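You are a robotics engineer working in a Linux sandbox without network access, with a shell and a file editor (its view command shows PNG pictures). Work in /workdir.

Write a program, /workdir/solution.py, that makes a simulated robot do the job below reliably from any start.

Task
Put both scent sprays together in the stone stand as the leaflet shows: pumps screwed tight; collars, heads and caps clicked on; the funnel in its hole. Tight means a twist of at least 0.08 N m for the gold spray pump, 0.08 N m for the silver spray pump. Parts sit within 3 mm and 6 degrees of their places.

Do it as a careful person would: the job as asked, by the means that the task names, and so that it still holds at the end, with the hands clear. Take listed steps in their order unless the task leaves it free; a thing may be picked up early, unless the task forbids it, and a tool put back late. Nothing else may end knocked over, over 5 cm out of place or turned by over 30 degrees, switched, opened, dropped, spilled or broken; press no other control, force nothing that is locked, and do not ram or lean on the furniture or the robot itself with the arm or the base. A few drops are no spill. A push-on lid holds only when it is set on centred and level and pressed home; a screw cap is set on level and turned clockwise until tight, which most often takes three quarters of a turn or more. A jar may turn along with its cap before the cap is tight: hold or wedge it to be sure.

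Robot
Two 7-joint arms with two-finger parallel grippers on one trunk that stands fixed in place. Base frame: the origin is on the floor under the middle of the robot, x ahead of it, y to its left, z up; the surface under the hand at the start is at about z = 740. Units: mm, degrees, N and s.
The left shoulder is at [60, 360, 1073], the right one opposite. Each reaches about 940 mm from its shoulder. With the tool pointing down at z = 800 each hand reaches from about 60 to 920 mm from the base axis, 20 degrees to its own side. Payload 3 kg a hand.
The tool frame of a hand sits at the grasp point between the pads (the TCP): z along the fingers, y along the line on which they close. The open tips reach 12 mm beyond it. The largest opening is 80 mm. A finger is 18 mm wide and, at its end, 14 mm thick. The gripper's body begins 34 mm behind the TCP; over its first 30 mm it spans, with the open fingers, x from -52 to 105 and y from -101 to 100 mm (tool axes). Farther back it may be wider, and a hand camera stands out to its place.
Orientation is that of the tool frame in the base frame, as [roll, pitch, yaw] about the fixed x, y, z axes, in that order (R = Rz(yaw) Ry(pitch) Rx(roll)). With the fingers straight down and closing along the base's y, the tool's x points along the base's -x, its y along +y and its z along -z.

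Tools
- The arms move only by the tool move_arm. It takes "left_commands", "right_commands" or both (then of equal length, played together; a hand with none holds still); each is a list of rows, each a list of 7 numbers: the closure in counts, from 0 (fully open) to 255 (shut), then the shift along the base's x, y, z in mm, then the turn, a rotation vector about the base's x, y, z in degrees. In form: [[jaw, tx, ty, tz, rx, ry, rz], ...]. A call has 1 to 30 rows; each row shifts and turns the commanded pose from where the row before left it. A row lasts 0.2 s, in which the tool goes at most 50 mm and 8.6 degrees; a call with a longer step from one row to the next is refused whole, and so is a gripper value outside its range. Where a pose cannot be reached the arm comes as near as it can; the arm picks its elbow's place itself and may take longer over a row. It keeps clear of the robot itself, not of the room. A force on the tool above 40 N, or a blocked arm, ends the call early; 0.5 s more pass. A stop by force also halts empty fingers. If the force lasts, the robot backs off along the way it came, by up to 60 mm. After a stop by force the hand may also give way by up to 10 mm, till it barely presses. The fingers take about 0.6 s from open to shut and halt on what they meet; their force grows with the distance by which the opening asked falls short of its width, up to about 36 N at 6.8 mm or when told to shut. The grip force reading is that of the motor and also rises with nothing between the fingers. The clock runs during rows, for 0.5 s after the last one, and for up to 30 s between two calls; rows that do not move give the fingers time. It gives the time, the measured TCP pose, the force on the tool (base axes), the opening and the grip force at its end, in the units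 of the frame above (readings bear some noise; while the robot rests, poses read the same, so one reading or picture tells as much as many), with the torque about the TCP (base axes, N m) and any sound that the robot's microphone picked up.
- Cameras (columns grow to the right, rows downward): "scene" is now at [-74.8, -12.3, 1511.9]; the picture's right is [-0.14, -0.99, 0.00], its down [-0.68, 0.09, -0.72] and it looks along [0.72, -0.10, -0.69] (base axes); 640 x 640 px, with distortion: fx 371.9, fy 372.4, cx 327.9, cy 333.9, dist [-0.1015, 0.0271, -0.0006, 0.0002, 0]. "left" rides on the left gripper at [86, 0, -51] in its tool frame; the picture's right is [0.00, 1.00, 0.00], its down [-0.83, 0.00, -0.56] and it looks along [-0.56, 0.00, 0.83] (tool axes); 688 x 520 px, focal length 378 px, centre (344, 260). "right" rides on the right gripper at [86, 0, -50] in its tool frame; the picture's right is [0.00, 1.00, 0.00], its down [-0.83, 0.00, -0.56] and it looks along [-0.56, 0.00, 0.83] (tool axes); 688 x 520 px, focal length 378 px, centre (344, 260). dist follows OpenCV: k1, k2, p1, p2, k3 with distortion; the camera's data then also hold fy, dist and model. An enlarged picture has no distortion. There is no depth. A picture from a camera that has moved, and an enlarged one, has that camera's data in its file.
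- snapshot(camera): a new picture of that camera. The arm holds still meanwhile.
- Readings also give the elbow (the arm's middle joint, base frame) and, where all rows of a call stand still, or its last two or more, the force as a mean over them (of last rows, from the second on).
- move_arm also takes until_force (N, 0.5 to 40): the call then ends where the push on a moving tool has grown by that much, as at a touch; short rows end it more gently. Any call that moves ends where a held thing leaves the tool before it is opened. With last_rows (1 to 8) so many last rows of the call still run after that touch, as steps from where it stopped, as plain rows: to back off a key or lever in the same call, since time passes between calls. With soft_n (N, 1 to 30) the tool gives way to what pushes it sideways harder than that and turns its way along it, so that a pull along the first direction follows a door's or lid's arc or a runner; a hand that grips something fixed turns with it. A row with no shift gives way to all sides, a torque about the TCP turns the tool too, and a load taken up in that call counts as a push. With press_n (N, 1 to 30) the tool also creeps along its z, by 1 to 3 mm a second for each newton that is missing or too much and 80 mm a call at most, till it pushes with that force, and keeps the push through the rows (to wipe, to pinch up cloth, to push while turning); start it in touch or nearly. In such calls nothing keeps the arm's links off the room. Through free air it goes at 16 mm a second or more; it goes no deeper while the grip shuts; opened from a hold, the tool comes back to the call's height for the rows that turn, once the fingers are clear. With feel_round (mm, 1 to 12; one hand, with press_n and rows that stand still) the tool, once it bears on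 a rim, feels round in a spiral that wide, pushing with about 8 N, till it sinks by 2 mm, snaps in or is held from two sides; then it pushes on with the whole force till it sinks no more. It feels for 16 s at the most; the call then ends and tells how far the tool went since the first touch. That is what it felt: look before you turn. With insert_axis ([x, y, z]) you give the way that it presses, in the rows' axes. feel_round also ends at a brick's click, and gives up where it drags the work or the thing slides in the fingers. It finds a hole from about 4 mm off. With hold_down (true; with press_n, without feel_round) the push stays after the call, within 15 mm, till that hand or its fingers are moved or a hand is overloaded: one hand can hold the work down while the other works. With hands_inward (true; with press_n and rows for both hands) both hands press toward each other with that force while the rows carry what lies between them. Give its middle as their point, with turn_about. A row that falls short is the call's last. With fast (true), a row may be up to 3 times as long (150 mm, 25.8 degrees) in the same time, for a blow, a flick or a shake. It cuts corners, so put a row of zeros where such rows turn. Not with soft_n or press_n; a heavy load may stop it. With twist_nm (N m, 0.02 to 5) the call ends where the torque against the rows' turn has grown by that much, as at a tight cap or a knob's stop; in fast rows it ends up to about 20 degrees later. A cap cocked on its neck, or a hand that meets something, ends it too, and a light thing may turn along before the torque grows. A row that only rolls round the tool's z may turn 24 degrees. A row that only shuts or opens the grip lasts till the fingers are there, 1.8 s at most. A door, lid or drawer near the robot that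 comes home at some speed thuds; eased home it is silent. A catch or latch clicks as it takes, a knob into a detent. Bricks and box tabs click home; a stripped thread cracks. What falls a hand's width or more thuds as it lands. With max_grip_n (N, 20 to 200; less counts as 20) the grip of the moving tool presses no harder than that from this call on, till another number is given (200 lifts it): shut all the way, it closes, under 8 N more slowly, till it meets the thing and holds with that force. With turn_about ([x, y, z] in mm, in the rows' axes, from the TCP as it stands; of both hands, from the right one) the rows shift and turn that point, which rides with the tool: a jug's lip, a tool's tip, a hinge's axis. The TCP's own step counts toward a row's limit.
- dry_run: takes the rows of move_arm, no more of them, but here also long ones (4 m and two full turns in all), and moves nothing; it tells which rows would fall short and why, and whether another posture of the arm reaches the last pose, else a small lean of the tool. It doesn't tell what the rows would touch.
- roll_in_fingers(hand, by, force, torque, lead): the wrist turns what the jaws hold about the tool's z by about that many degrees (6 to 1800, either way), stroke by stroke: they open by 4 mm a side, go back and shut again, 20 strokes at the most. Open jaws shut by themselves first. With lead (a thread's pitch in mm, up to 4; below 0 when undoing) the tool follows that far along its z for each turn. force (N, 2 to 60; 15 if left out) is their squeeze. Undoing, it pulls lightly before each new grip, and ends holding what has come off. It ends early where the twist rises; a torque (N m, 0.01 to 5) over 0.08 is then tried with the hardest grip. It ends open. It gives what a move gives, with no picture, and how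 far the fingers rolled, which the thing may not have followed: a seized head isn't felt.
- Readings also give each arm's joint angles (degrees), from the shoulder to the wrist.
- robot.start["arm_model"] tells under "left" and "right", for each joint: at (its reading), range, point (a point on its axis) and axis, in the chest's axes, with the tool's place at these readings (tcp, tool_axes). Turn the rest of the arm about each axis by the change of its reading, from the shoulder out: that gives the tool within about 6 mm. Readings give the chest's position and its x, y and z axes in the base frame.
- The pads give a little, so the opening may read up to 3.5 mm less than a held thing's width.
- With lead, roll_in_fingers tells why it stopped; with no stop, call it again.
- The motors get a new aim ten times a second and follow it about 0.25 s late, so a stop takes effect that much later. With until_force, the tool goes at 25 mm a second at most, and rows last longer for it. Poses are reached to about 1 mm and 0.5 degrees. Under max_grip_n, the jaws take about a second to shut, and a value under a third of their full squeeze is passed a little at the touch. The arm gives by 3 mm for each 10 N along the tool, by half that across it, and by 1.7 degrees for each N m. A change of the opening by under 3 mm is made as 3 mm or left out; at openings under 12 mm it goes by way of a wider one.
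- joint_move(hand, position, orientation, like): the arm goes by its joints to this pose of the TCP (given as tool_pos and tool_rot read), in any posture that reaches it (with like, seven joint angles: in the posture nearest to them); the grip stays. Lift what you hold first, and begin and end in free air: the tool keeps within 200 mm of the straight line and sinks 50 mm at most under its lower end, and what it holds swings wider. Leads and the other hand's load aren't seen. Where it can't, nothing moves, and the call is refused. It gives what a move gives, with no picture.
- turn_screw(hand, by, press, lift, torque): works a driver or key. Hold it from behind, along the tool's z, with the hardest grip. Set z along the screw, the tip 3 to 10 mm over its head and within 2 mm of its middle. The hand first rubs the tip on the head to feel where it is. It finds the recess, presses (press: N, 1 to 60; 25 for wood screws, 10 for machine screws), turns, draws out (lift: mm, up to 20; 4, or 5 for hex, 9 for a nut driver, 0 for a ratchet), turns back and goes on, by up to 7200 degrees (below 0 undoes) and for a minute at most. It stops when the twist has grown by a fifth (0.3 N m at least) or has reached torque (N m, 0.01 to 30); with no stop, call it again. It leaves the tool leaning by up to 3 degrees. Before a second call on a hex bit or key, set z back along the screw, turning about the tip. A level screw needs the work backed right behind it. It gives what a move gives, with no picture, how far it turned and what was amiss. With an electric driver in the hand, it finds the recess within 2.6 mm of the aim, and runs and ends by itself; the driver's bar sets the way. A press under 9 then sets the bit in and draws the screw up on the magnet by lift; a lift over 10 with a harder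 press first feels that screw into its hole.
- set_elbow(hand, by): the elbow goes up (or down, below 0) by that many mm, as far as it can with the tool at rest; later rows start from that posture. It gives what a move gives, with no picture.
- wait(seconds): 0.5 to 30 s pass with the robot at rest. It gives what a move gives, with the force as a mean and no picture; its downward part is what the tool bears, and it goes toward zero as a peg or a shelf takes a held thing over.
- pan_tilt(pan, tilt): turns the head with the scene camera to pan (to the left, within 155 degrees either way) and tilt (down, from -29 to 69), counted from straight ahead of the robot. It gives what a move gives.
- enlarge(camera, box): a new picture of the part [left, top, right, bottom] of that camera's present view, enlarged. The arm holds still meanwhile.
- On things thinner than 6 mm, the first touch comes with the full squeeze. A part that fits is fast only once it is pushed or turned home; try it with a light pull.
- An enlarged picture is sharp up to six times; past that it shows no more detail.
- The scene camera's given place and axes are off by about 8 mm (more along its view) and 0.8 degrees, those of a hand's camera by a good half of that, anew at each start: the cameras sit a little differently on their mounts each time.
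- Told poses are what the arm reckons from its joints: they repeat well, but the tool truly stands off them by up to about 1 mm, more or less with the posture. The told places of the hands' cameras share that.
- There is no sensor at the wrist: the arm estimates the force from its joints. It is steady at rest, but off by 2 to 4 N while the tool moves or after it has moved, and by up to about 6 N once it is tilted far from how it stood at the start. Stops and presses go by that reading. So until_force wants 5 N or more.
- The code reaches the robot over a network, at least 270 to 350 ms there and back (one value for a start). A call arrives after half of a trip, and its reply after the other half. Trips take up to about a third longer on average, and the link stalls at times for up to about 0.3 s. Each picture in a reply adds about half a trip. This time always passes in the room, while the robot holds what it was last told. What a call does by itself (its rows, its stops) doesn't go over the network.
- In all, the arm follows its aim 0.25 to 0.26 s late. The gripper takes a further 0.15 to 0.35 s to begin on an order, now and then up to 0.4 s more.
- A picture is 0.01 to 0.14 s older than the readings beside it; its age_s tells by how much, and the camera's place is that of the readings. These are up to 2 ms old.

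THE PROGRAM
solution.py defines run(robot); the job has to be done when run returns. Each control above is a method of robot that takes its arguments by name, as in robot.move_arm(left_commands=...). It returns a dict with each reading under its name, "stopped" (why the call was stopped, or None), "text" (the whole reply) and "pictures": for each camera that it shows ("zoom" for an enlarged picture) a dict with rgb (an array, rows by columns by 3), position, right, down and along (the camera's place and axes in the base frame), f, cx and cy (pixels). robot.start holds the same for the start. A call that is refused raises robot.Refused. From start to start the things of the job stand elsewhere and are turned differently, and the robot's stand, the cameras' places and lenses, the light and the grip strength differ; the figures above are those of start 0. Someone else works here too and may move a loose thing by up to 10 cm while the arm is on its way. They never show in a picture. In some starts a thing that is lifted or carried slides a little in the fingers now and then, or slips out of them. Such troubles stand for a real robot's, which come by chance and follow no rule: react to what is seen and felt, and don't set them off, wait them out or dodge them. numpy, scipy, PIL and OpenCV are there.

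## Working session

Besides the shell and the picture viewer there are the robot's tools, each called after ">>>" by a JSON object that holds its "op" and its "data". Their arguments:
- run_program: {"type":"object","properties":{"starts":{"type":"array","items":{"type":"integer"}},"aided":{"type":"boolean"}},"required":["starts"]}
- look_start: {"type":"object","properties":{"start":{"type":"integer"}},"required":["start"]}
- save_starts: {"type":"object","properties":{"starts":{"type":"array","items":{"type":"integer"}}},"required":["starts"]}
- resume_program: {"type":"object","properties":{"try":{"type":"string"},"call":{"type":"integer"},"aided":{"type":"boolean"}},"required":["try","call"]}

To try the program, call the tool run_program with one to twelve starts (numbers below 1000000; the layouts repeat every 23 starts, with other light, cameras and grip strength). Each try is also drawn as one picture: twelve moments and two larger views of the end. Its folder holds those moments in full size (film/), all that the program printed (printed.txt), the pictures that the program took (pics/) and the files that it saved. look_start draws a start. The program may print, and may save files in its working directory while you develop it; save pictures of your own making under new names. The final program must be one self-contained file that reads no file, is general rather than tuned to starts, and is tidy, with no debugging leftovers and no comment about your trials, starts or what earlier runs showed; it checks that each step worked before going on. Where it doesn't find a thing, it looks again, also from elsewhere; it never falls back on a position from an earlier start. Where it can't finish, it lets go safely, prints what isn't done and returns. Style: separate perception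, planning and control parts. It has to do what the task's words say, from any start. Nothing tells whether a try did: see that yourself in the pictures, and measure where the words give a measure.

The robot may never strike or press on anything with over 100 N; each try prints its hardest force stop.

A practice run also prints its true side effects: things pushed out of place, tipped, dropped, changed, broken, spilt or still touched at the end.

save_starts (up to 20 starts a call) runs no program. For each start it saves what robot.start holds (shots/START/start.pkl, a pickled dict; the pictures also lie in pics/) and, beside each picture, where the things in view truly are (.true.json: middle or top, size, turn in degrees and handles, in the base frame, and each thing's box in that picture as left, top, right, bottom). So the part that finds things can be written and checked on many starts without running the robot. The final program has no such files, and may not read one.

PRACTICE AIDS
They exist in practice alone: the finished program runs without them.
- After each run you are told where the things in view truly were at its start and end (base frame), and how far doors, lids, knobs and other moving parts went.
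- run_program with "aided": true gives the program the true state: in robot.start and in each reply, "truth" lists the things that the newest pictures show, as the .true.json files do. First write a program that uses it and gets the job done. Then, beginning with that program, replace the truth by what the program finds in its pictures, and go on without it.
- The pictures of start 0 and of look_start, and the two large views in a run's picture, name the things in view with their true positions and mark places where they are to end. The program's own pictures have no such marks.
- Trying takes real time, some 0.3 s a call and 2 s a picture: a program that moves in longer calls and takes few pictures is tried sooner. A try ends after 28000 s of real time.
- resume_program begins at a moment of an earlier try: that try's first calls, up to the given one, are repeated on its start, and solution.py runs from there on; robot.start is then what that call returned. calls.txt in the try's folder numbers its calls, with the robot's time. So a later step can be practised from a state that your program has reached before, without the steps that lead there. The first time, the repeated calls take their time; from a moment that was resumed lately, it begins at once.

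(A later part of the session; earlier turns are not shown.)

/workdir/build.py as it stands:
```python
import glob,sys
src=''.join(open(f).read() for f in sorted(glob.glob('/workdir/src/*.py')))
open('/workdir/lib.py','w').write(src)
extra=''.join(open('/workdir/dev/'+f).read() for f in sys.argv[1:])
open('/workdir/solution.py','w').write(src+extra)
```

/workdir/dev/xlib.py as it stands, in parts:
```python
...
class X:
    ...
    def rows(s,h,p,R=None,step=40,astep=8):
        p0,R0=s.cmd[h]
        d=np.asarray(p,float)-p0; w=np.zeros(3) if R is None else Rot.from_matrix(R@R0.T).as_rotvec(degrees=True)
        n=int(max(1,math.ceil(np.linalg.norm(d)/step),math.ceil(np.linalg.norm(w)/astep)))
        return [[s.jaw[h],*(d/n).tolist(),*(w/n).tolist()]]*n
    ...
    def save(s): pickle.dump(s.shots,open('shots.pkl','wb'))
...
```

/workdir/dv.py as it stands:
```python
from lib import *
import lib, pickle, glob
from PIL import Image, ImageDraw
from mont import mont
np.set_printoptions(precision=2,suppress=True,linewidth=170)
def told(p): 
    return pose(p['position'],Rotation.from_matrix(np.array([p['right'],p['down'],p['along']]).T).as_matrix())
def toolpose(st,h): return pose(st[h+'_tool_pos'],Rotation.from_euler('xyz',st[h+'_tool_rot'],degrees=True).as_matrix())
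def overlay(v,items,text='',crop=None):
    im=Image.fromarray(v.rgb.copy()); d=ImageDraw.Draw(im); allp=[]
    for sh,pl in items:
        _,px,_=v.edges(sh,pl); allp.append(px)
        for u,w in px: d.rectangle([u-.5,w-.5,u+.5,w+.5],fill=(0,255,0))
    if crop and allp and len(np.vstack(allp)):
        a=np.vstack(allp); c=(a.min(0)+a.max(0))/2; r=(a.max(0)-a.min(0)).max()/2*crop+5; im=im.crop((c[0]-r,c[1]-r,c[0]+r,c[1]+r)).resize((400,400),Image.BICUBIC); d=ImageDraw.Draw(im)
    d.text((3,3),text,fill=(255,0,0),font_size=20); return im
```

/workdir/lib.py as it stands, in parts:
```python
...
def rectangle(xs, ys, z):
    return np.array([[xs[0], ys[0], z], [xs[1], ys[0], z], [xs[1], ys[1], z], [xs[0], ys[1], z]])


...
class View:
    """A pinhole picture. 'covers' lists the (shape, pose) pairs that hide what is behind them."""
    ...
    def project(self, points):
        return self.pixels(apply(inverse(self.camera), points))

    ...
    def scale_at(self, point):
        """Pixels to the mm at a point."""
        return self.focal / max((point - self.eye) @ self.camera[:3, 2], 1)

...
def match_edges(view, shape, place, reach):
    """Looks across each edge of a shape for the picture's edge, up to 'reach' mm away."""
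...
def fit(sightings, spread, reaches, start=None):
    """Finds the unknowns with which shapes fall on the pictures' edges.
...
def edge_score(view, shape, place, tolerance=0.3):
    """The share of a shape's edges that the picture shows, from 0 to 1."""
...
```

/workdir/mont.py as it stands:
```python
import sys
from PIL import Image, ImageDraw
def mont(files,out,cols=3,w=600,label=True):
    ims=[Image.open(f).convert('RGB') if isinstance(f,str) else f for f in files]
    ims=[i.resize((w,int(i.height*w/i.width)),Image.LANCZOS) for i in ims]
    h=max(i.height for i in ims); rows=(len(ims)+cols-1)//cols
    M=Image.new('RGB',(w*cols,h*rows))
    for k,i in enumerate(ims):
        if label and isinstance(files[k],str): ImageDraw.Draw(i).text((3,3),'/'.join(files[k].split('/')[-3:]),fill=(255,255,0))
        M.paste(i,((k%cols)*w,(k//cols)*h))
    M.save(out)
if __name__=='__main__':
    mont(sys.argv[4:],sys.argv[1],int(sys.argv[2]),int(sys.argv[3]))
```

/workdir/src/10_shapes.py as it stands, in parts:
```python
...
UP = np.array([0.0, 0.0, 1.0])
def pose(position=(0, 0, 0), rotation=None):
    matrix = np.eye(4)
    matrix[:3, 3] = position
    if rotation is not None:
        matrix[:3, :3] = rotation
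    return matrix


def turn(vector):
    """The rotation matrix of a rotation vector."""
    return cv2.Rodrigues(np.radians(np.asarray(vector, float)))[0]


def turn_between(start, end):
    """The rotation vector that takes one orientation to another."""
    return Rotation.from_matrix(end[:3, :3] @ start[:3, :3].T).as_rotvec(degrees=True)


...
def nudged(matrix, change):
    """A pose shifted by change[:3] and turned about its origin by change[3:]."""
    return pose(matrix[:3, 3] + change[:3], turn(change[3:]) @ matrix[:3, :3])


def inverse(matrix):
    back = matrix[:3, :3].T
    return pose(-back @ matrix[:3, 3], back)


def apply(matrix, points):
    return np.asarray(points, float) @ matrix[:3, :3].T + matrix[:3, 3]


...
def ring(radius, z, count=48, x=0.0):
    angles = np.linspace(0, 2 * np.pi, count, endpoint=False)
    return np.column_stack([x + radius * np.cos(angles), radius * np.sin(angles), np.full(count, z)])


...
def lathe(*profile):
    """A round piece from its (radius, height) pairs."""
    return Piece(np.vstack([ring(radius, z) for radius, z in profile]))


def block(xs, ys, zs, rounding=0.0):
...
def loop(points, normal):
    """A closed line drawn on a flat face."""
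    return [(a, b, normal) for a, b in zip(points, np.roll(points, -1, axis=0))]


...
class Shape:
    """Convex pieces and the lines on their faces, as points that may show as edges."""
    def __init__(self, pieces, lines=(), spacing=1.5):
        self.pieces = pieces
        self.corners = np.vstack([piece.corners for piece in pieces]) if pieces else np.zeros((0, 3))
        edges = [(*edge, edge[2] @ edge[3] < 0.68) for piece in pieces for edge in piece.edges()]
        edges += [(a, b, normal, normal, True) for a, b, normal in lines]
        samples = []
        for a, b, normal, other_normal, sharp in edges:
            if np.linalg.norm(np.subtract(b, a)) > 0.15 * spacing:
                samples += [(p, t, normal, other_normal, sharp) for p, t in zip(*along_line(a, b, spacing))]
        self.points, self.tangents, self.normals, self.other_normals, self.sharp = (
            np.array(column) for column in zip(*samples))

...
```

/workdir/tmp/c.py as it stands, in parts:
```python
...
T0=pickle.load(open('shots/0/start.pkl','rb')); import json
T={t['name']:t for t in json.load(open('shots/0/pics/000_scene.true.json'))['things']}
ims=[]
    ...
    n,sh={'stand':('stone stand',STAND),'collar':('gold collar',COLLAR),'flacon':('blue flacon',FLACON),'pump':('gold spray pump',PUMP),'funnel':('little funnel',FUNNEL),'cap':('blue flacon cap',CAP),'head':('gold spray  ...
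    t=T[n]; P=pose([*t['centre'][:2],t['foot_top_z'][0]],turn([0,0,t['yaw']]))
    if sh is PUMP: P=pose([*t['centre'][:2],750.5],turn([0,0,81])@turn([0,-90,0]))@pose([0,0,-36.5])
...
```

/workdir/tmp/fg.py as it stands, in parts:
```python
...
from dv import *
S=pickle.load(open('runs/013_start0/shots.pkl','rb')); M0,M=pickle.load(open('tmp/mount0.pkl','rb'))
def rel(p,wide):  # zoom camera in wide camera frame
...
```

View /workdir/tmp/m.png

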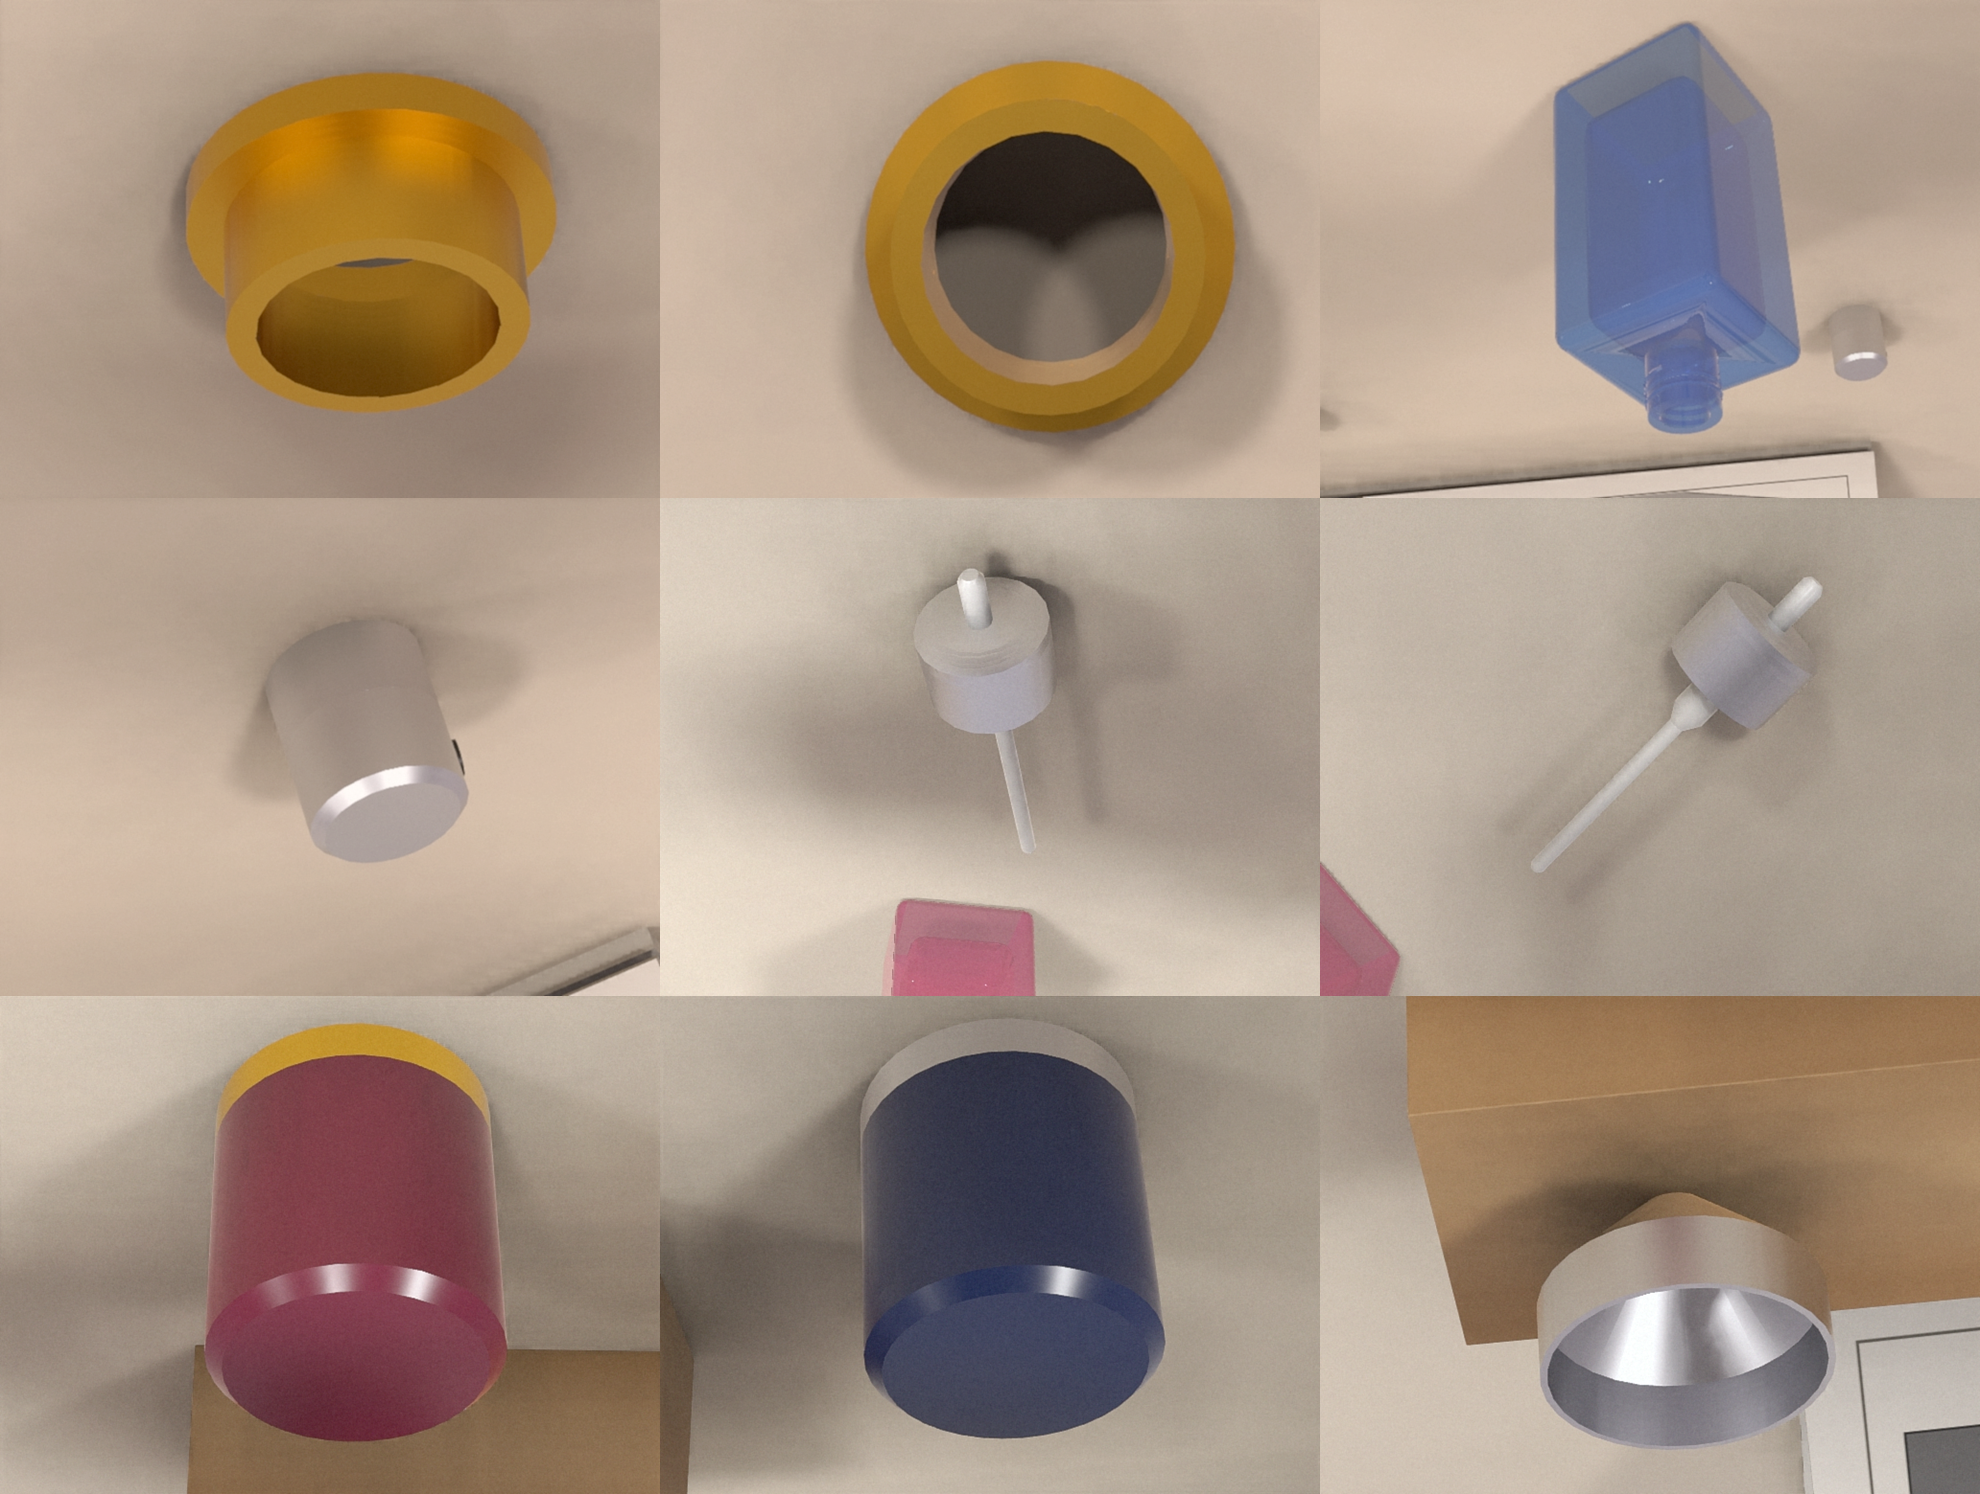

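```bash
cd /workdir && sed -i 's/edge\[2\] @ edge\[3\] < 0.68/edge[2] @ edge[3] < 0.75/' src/10_shapes.py && python3 build.py && cat > tmp/dims.py <<'E'
import sys; sys.path.insert(0,'.')
from dv import *
import json
S=pickle.load(open('runs/013_start0/shots.pkl','rb')); M0,M=pickle.load(open('tmp/mount0.pkl','rb'))
T={t['name']:t for t in json.load(open('shots/0/pics/000_scene.true.json'))['things']}
def vw(p):
    h=p['cam']; C=told(p); C2=toolpose(p['state'],h)@M0[h]; C=nudged(C,np.r_[(C2[:3,3]-C[:3,3])/2,turn_between(C,C2)/2])
    return View(p,C@inverse(M0[h])@M[h])
def band(r,z):
    p=ring(r,z); return [(a,b,np.r_[(a+b)[:2]/np.linalg.norm((a+b)[:2]),0]) for a,b in zip(p,np.roll(p,-1,0))]
MK=dict(
 collar=(lambda a:Shape([lathe((a[0],0),(a[0],a[1])),lathe((a[2],a[1]),(a[2],a[3]))],loop(ring(a[4],a[3]),UP)),[17,4,13.5,15,11]),
 head=(lambda a:Shape([lathe((a[0],0),(a[0],a[1]),(a[2],a[3]))],spacing=1),[7,15,6,16]),
 cap=(lambda a:Shape([lathe((a[0],0),(a[0],a[1]),(a[2],a[3]))],band(a[0],a[4])),[17,35,15,37,4]),
 funnel=(lambda a:Shape([lathe((a[3],15),(a[0],a[1]),(a[0],a[2]))],loop(ring(a[4],a[2]),UP)),[15,28,36,3,14.2]),
 pump=(lambda a:Shape([lathe((a[0],a[8]),(a[0],a[1])),lathe((a[0],a[1]),(a[2],a[3]),(a[2],a[4])),lathe((a[5],a[4]),(a[5],a[9]),(a[10],a[6])),lathe((a[7],a[6]),(a[7],72.3),(a[7]-.6,73))]),[1.3,39,3.2,43,51,10.3,65,2,0,63.5,9]),
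 flacon=(lambda a:Shape([block((-a[0],a[0]),(-a[0],a[0]),(0,a[1]),rounding=a[4]),lathe((a[2],a[1]),(a[2],a[3]))],spacing=2),[17,62,7.5,74,2]))
ims=[]
for tag in sys.argv[1:]:
    ps=[p for p in S if p['tag'].startswith(tag)]; kind,n=ps[0]['tag'].split(':'); t=T[n]; mk,a=MK[kind]; a=np.array(a,float)
    P=pose([*t['centre'][:2],t['foot_top_z'][0]],turn([0,0,t['yaw']]))
    if kind=='pump': P=pose([*t['centre'][:2],750.5],turn([0,0,t['yaw']])@turn([0,-90,0]))@pose([0,0,-36.5])
    vs=[vw(p) for p in ps]; sh=mk(a); xs=[]
    for v in vs:
        pl=lambda x:nudged(P,x); xs.append(fit([(v,sh,pl)],[2,2,.4,.1,.1,3] if kind!='pump' else [2,2,.4,2,2,3],[3,2,1.5,1,.6,.4]))
    for it,reach in enumerate([1,.7,.5,.4,.3,.3]):
        sh=mk(a); rows=[]; rhs=[]; W=[]
        from scipy.spatial import cKDTree
        trees=[cKDTree(mk(a+0.02*e).points) for e in np.eye(len(a))]
        for k,v in enumerate(vs):
            pl=nudged(P,xs[k]); pts,found,nr,q=match_edges(v,sh,pl,reach); f=lambda pl,pts:((v.project(apply(pl,pts))-found)*nr).sum(1)/v.scale_at(pl[:3,3])
            m=f(pl,pts); J=np.zeros((len(pts),len(a)+6*len(vs)))
            for j,tr in enumerate(trees):
                d,ix=tr.query(pts); J[:,j]=np.where(d<.05,(f(pl,tr.data[ix])-m)/.02,0)
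            for j in range(6): J[:,len(a)+6*k+j]=(f(nudged(P,xs[k]+.01*np.eye(6)[j]),pts)-m)/.01
            rows.append(J); rhs.append(m); W.append(q)
        J=np.vstack(rows); m=np.concatenate(rhs); q=np.concatenate(W); d=np.zeros(J.shape[1]); nv=len(vs)
        # priors: views agree to .25mm/.1deg, mean near truth
        A=np.kron(np.eye(nv)-1/nv,np.diag(1/np.array([.3,.3,.25,.1,.1,.1]))); B=np.kron(np.ones((1,nv))/nv,np.diag(1/np.array([2,2,.3,.1,.1,3] if kind!='pump' else [2,2,.3,2,2,3]))); Pr=np.vstack([A,B]); Pr=np.hstack([np.zeros((len(Pr),len(a))),Pr]); x0=np.r_[a*0,np.ravel(xs)]
        for _ in range(5):
            w=q/(1+((m+J@d)/.06)**2)/.1**2
            d=-np.linalg.solve(J.T@(w[:,None]*J)+Pr.T@Pr+np.diag(np.r_[np.ones(len(a))*4,np.zeros(6*nv)]),J.T@(w*m)+Pr.T@Pr@x0)
        a=a+d[:len(a)]; xs=list(np.array(xs)+d[len(a):].reshape(-1,6))
    sh=mk(a); print(n,a,[round(edge_score(v,sh,nudged(P,x),.15),2) for v,x in zip(vs,xs)],np.mean(xs,0),np.std(xs,0)[:3])
    ims+=[overlay(vs[k],[(sh,nudged(P,xs[k]))],n,1.1) for k in (2,3)]
mont(ims,'tmp/m.png',4,490)
E
python3 tmp/dims.py collar head cap:red cap:blue funnel pump flacon:blue flacon:pink
```

```text
gold collar [17.06  4.05 13.7  15.11 10.99] [0.79, 0.78, 0.77, 0.78, 0.79] [ 0.78  0.12  0.42 -0.04  0.14 -1.98] [0.15 0.27 0.21]
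silver spray head [ 7.06 15.09  6.03 16.18] [0.54, 0.59, 0.56, 0.56, 0.55] [ 0.34 -0.82  0.24 -0.04  0.01  0.38] [0.13 0.14 0.08]
red flacon cap [17.09 35.08 15.09 37.17  5.06] [0.75, 0.75, 0.74, 0.76, 0.74] [ 0.72  0.71  0.31 -0.04  0.02 -2.03] [0.21 0.13 0.15]
blue flacon cap [17.07 35.27 15.07 37.33  5.22] [0.68, 0.8, 0.71, 0.69, 0.72] [-0.17 -0.05  0.22 -0.04  0.06  0.54] [0.14 0.09 0.1 ]
little funnel [15.1  27.75 35.83  2.89 14.3 ] [0.69, 0.7, 0.72, 0.74, 0.72] [ 0.25  0.75  0.24 -0.03 -0.    0.2 ] [0.09 0.17 0.14]
silver spray pump [ 1.56 39.87  3.32 43.13 50.02 10.59 64.26  2.06  0.   63.2   9.02] [0.53, 0.54, 0.6, 0.54, 0.63] [ 0.12  0.05  0.42 -0.28 -0.33 -0.46] [0.16 0.12 0.08]
blue flacon [16.91 61.77  7.37 73.65  2.35] [0.65, 0.64, 0.54, 0.61, 0.58] [-0.15  0.15  0.4  -0.12  0.03 -0.41] [0.31 0.21 0.28]
pink flacon [16.89 61.61  7.48 73.3   2.24] [0.46, 0.6, 0.53, 0.48, 0.6] [ 0.38  0.8   0.2  -0.01  0.08  0.09] [0.11 0.12 0.2 ]
```

View /workdir/tmp/m.png

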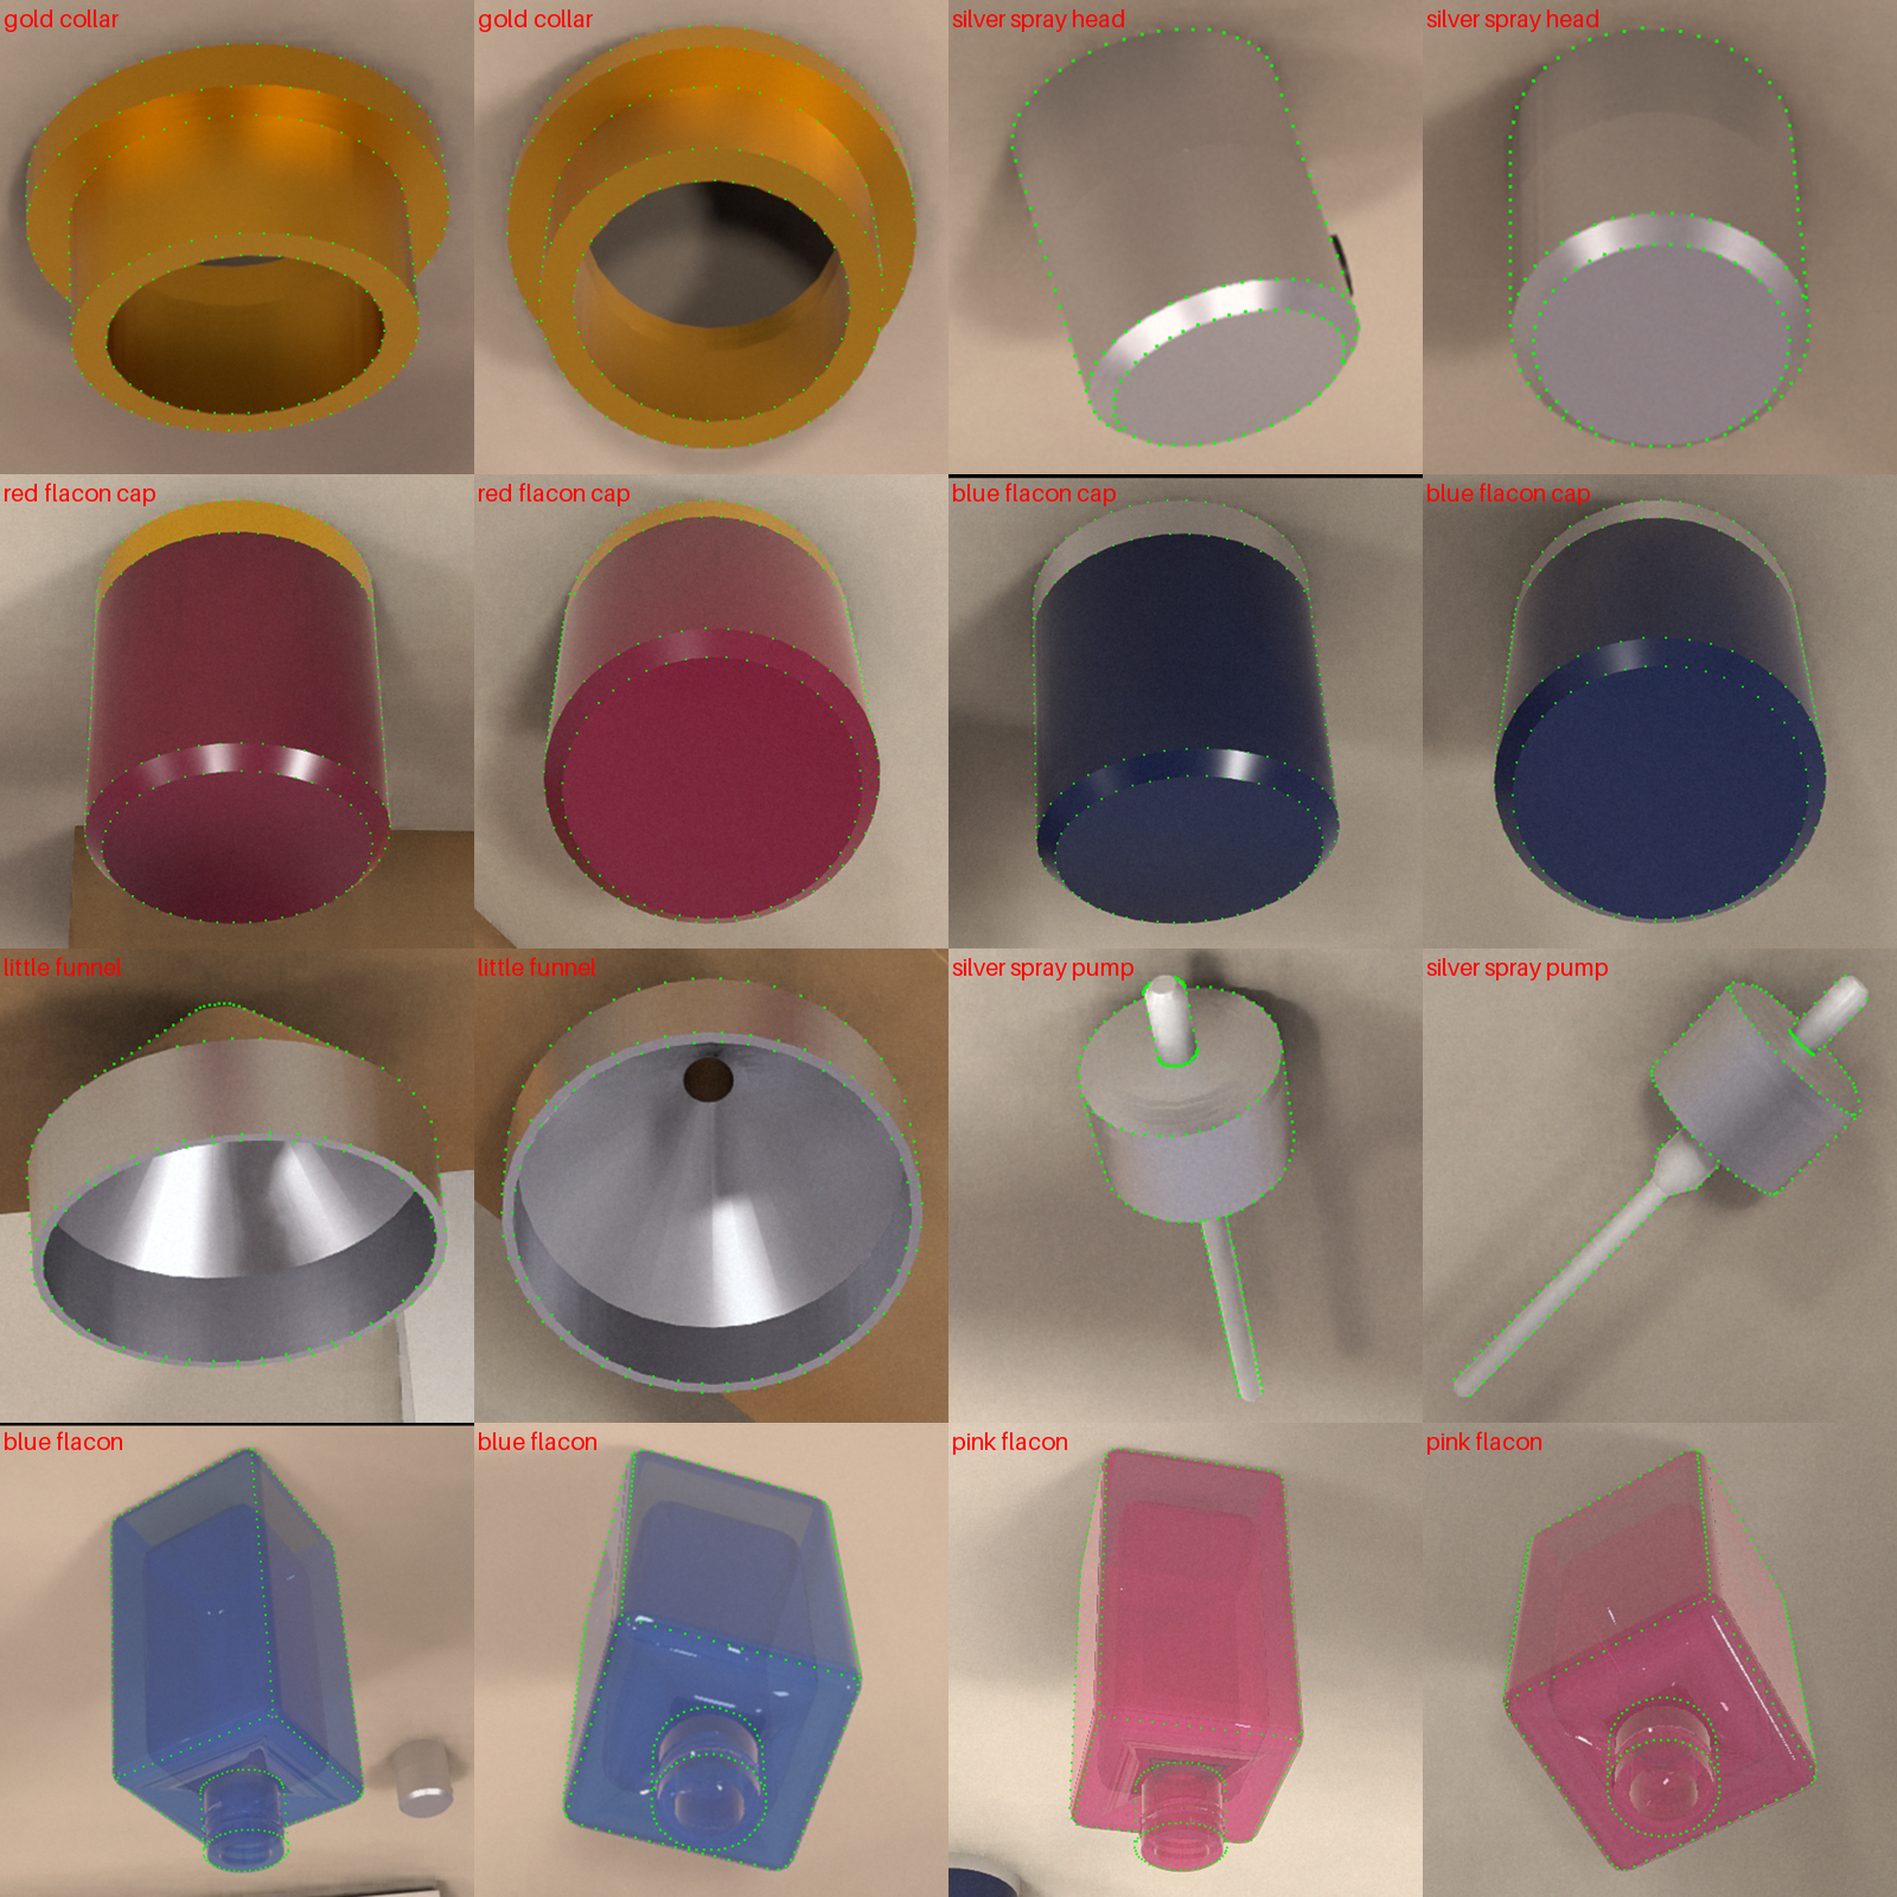

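```bash
cd /workdir && cat > tmp/rk.py <<'E'
import sys; sys.path.insert(0,'.')
from dv import *
S=pickle.load(open('runs/013_start0/shots.pkl','rb')); M0,M=pickle.load(open('tmp/mount0.pkl','rb'))
V={i:View(S[i],told(S[i])@inverse(M0['right'])@M['right']) for i in range(78,86)}
k=688/490
def P(i,x,y): return (i,np.array([(x-490*((i-78)%4))*k,(y-370*((i-78)//4))*k]))
def tri(*o):
    r=least_squares(lambda x:np.concatenate([V[i].project(x)-p for i,p in o]),[750,-200,780]); return r.x,np.abs(r.fun).max().round(1)
print('h2',tri(P(78,252,155),P(79,746,150),P(80,1225,160),P(81,1721,145),P(82,107,502),P(83,696,513),P(85,1604,487)))
print('h3',tri(P(78,309,150),P(79,792,110),P(80,1267,180),P(81,1781,141),P(82,153,499),P(83,741,522),P(85,1641,484)))
print('c1',tri(P(78,167,145),P(79,679,186),P(81,1635,130),P(82,29,497)))
print('c2',tri(P(78,337,130),P(79,796,76),P(81,1808,117)))
print('c3',tri(P(78,335,164),P(79,828,103),P(81,1808,159),P(83,767,529)))
print('b2',tri(P(78,322,107),P(79,790,58),P(82,174,451)))
print('L bl',tri(P(78,228,197),P(79,772,190),P(80,1157,167),P(81,1695,221),P(82,120,515),P(85,1609,522)))
print('L br',tri(P(82,390,491),P(83,863,545),P(84,1341,467),P(85,1838,502),P(80,1362,247)))
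print('L tl',tri(P(82,138,698),P(83,619,713),P(84,1164,695),P(85,1594,707)))
im=Image.fromarray(S[85]['rgb']).crop((150,170,620,500)).resize((1410,990),Image.BICUBIC); im.save('tmp/m.png')
E
python3 tmp/rk.py; ls runs/013_start0 runs/013_start0/film | head -30
```

```text
h2 (array([ 735.11, -269.76,  798.21]), np.float64(1.2))
h3 (array([ 735.61, -214.36,  797.68]), np.float64(1.2))
c1 (array([ 715.29, -348.43,  798.21]), np.float64(2.0))
c2 (array([ 714.59, -192.24,  802.95]), np.float64(3.0))
c3 (array([ 752.98, -185.98,  796.12]), np.float64(17.3))
b2 (array([ 718.5 , -189.  ,  738.81]), np.float64(1.1))
L bl (array([ 827.21, -306.63,  746.77]), np.float64(1.9))
L br (array([818.85, 113.81, 743.4 ]), np.float64(1.4))
L tl (array([ 977.25, -303.32, 1005.85]), np.float64(1.4))
runs/013_start0:
calls.txt
film
film.png
log.txt
pics
printed.txt
shots.pkl
solution.py

runs/013_start0/film:
00_0s.png
01_17s.png
02_33s.png
03_53s.png
04_72s.png
05_92s.png
06_119s.png
07_142s.png
08_173s.png
09_207s.png
10_244s.png
11_276s.png
```

```bash
cd /workdir && cat > tmp/rk2.py <<'E'
import sys; sys.path.insert(0,'.')
from dv import *
S=pickle.load(open('runs/013_start0/shots.pkl','rb')); M0,M=pickle.load(open('tmp/mount0.pkl','rb'))
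V={i:View(S[i],told(S[i])@inverse(M0['right'])@M['right']) for i in range(78,86)}
BOARD=Shape([],loop(rectangle((0,300),(-210,210),0),UP),spacing=6)
P=pose([823,-96,744],turn([0,0,1.1])@turn([0,-60,0]))
x=fit([(V[i],BOARD,lambda x:nudged(P,x)) for i in (78,79,81,82,84,85)],[5,5,5,1,1,1],[8,5,3,2,1.5]); P=nudged(P,x); print(P[:3,3],Rotation.from_matrix(P[:3,:3]).as_euler('xyz',degrees=True))
ims=[]
for i in (85,82):
    a,b=np.meshgrid(np.arange(-20,320,.5)[::-1],np.arange(-230,230,.5)[::-1],indexing='ij')
    px=V[i].project(apply(P,np.stack([a,b,0*a],-1))).astype(np.float32); im=Image.fromarray(cv2.remap(V[i].rgb,px,None,cv2.INTER_CUBIC)); d=ImageDraw.Draw(im)
    for u in range(0,301,20): d.text((0,(319.5-u)*2-5),f'{u} -',fill=(255,0,0))
    for u in range(-200,201,20): d.text(((229.5-u)*2-1,0),f'|{u}',fill=(255,0,0))
    ims.append(im)
mont(ims,'tmp/m.png',2,920)
for H in (57,57.5,58,58.5):
  R=Shape([block((-80,80),(-20,20),(0,H))],[l for x in(0,55) for l in loop(ring(3.6,H,16,x),UP)],spacing=3); P=pose([735,-270,740],turn([0,0,90]))
  sg=[(V[i],R,lambda x:nudged(P,x)) for i in (78,79,80,81,82,83)]
  x=fit(sg,[3,3,1,.1,.1,2],[4,3,2,1,1]); print(H,x,[round(edge_score(v,R,nudged(P,x)),2) for v,_,_ in sg])
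E
python3 tmp/rk2.py
```

```text
[821.4  -97.73 746.18] [ -0.43 -60.32   1.87]
57 [ 0.37  0.41  0.8   0.02  0.07 -0.02] [0.74, 0.72, 0.71, 0.81, 0.7, 0.73]
57.5 [ 0.45  0.4   0.4   0.01 -0.02 -0.02] [0.74, 0.72, 0.71, 0.81, 0.7, 0.73]
58 [ 0.54  0.38  0.03 -0.   -0.11 -0.01] [0.74, 0.72, 0.71, 0.81, 0.7, 0.73]
58.5 [ 0.63  0.35 -0.33 -0.03 -0.2  -0.01] [0.74, 0.72, 0.71, 0.81, 0.7, 0.73]
```

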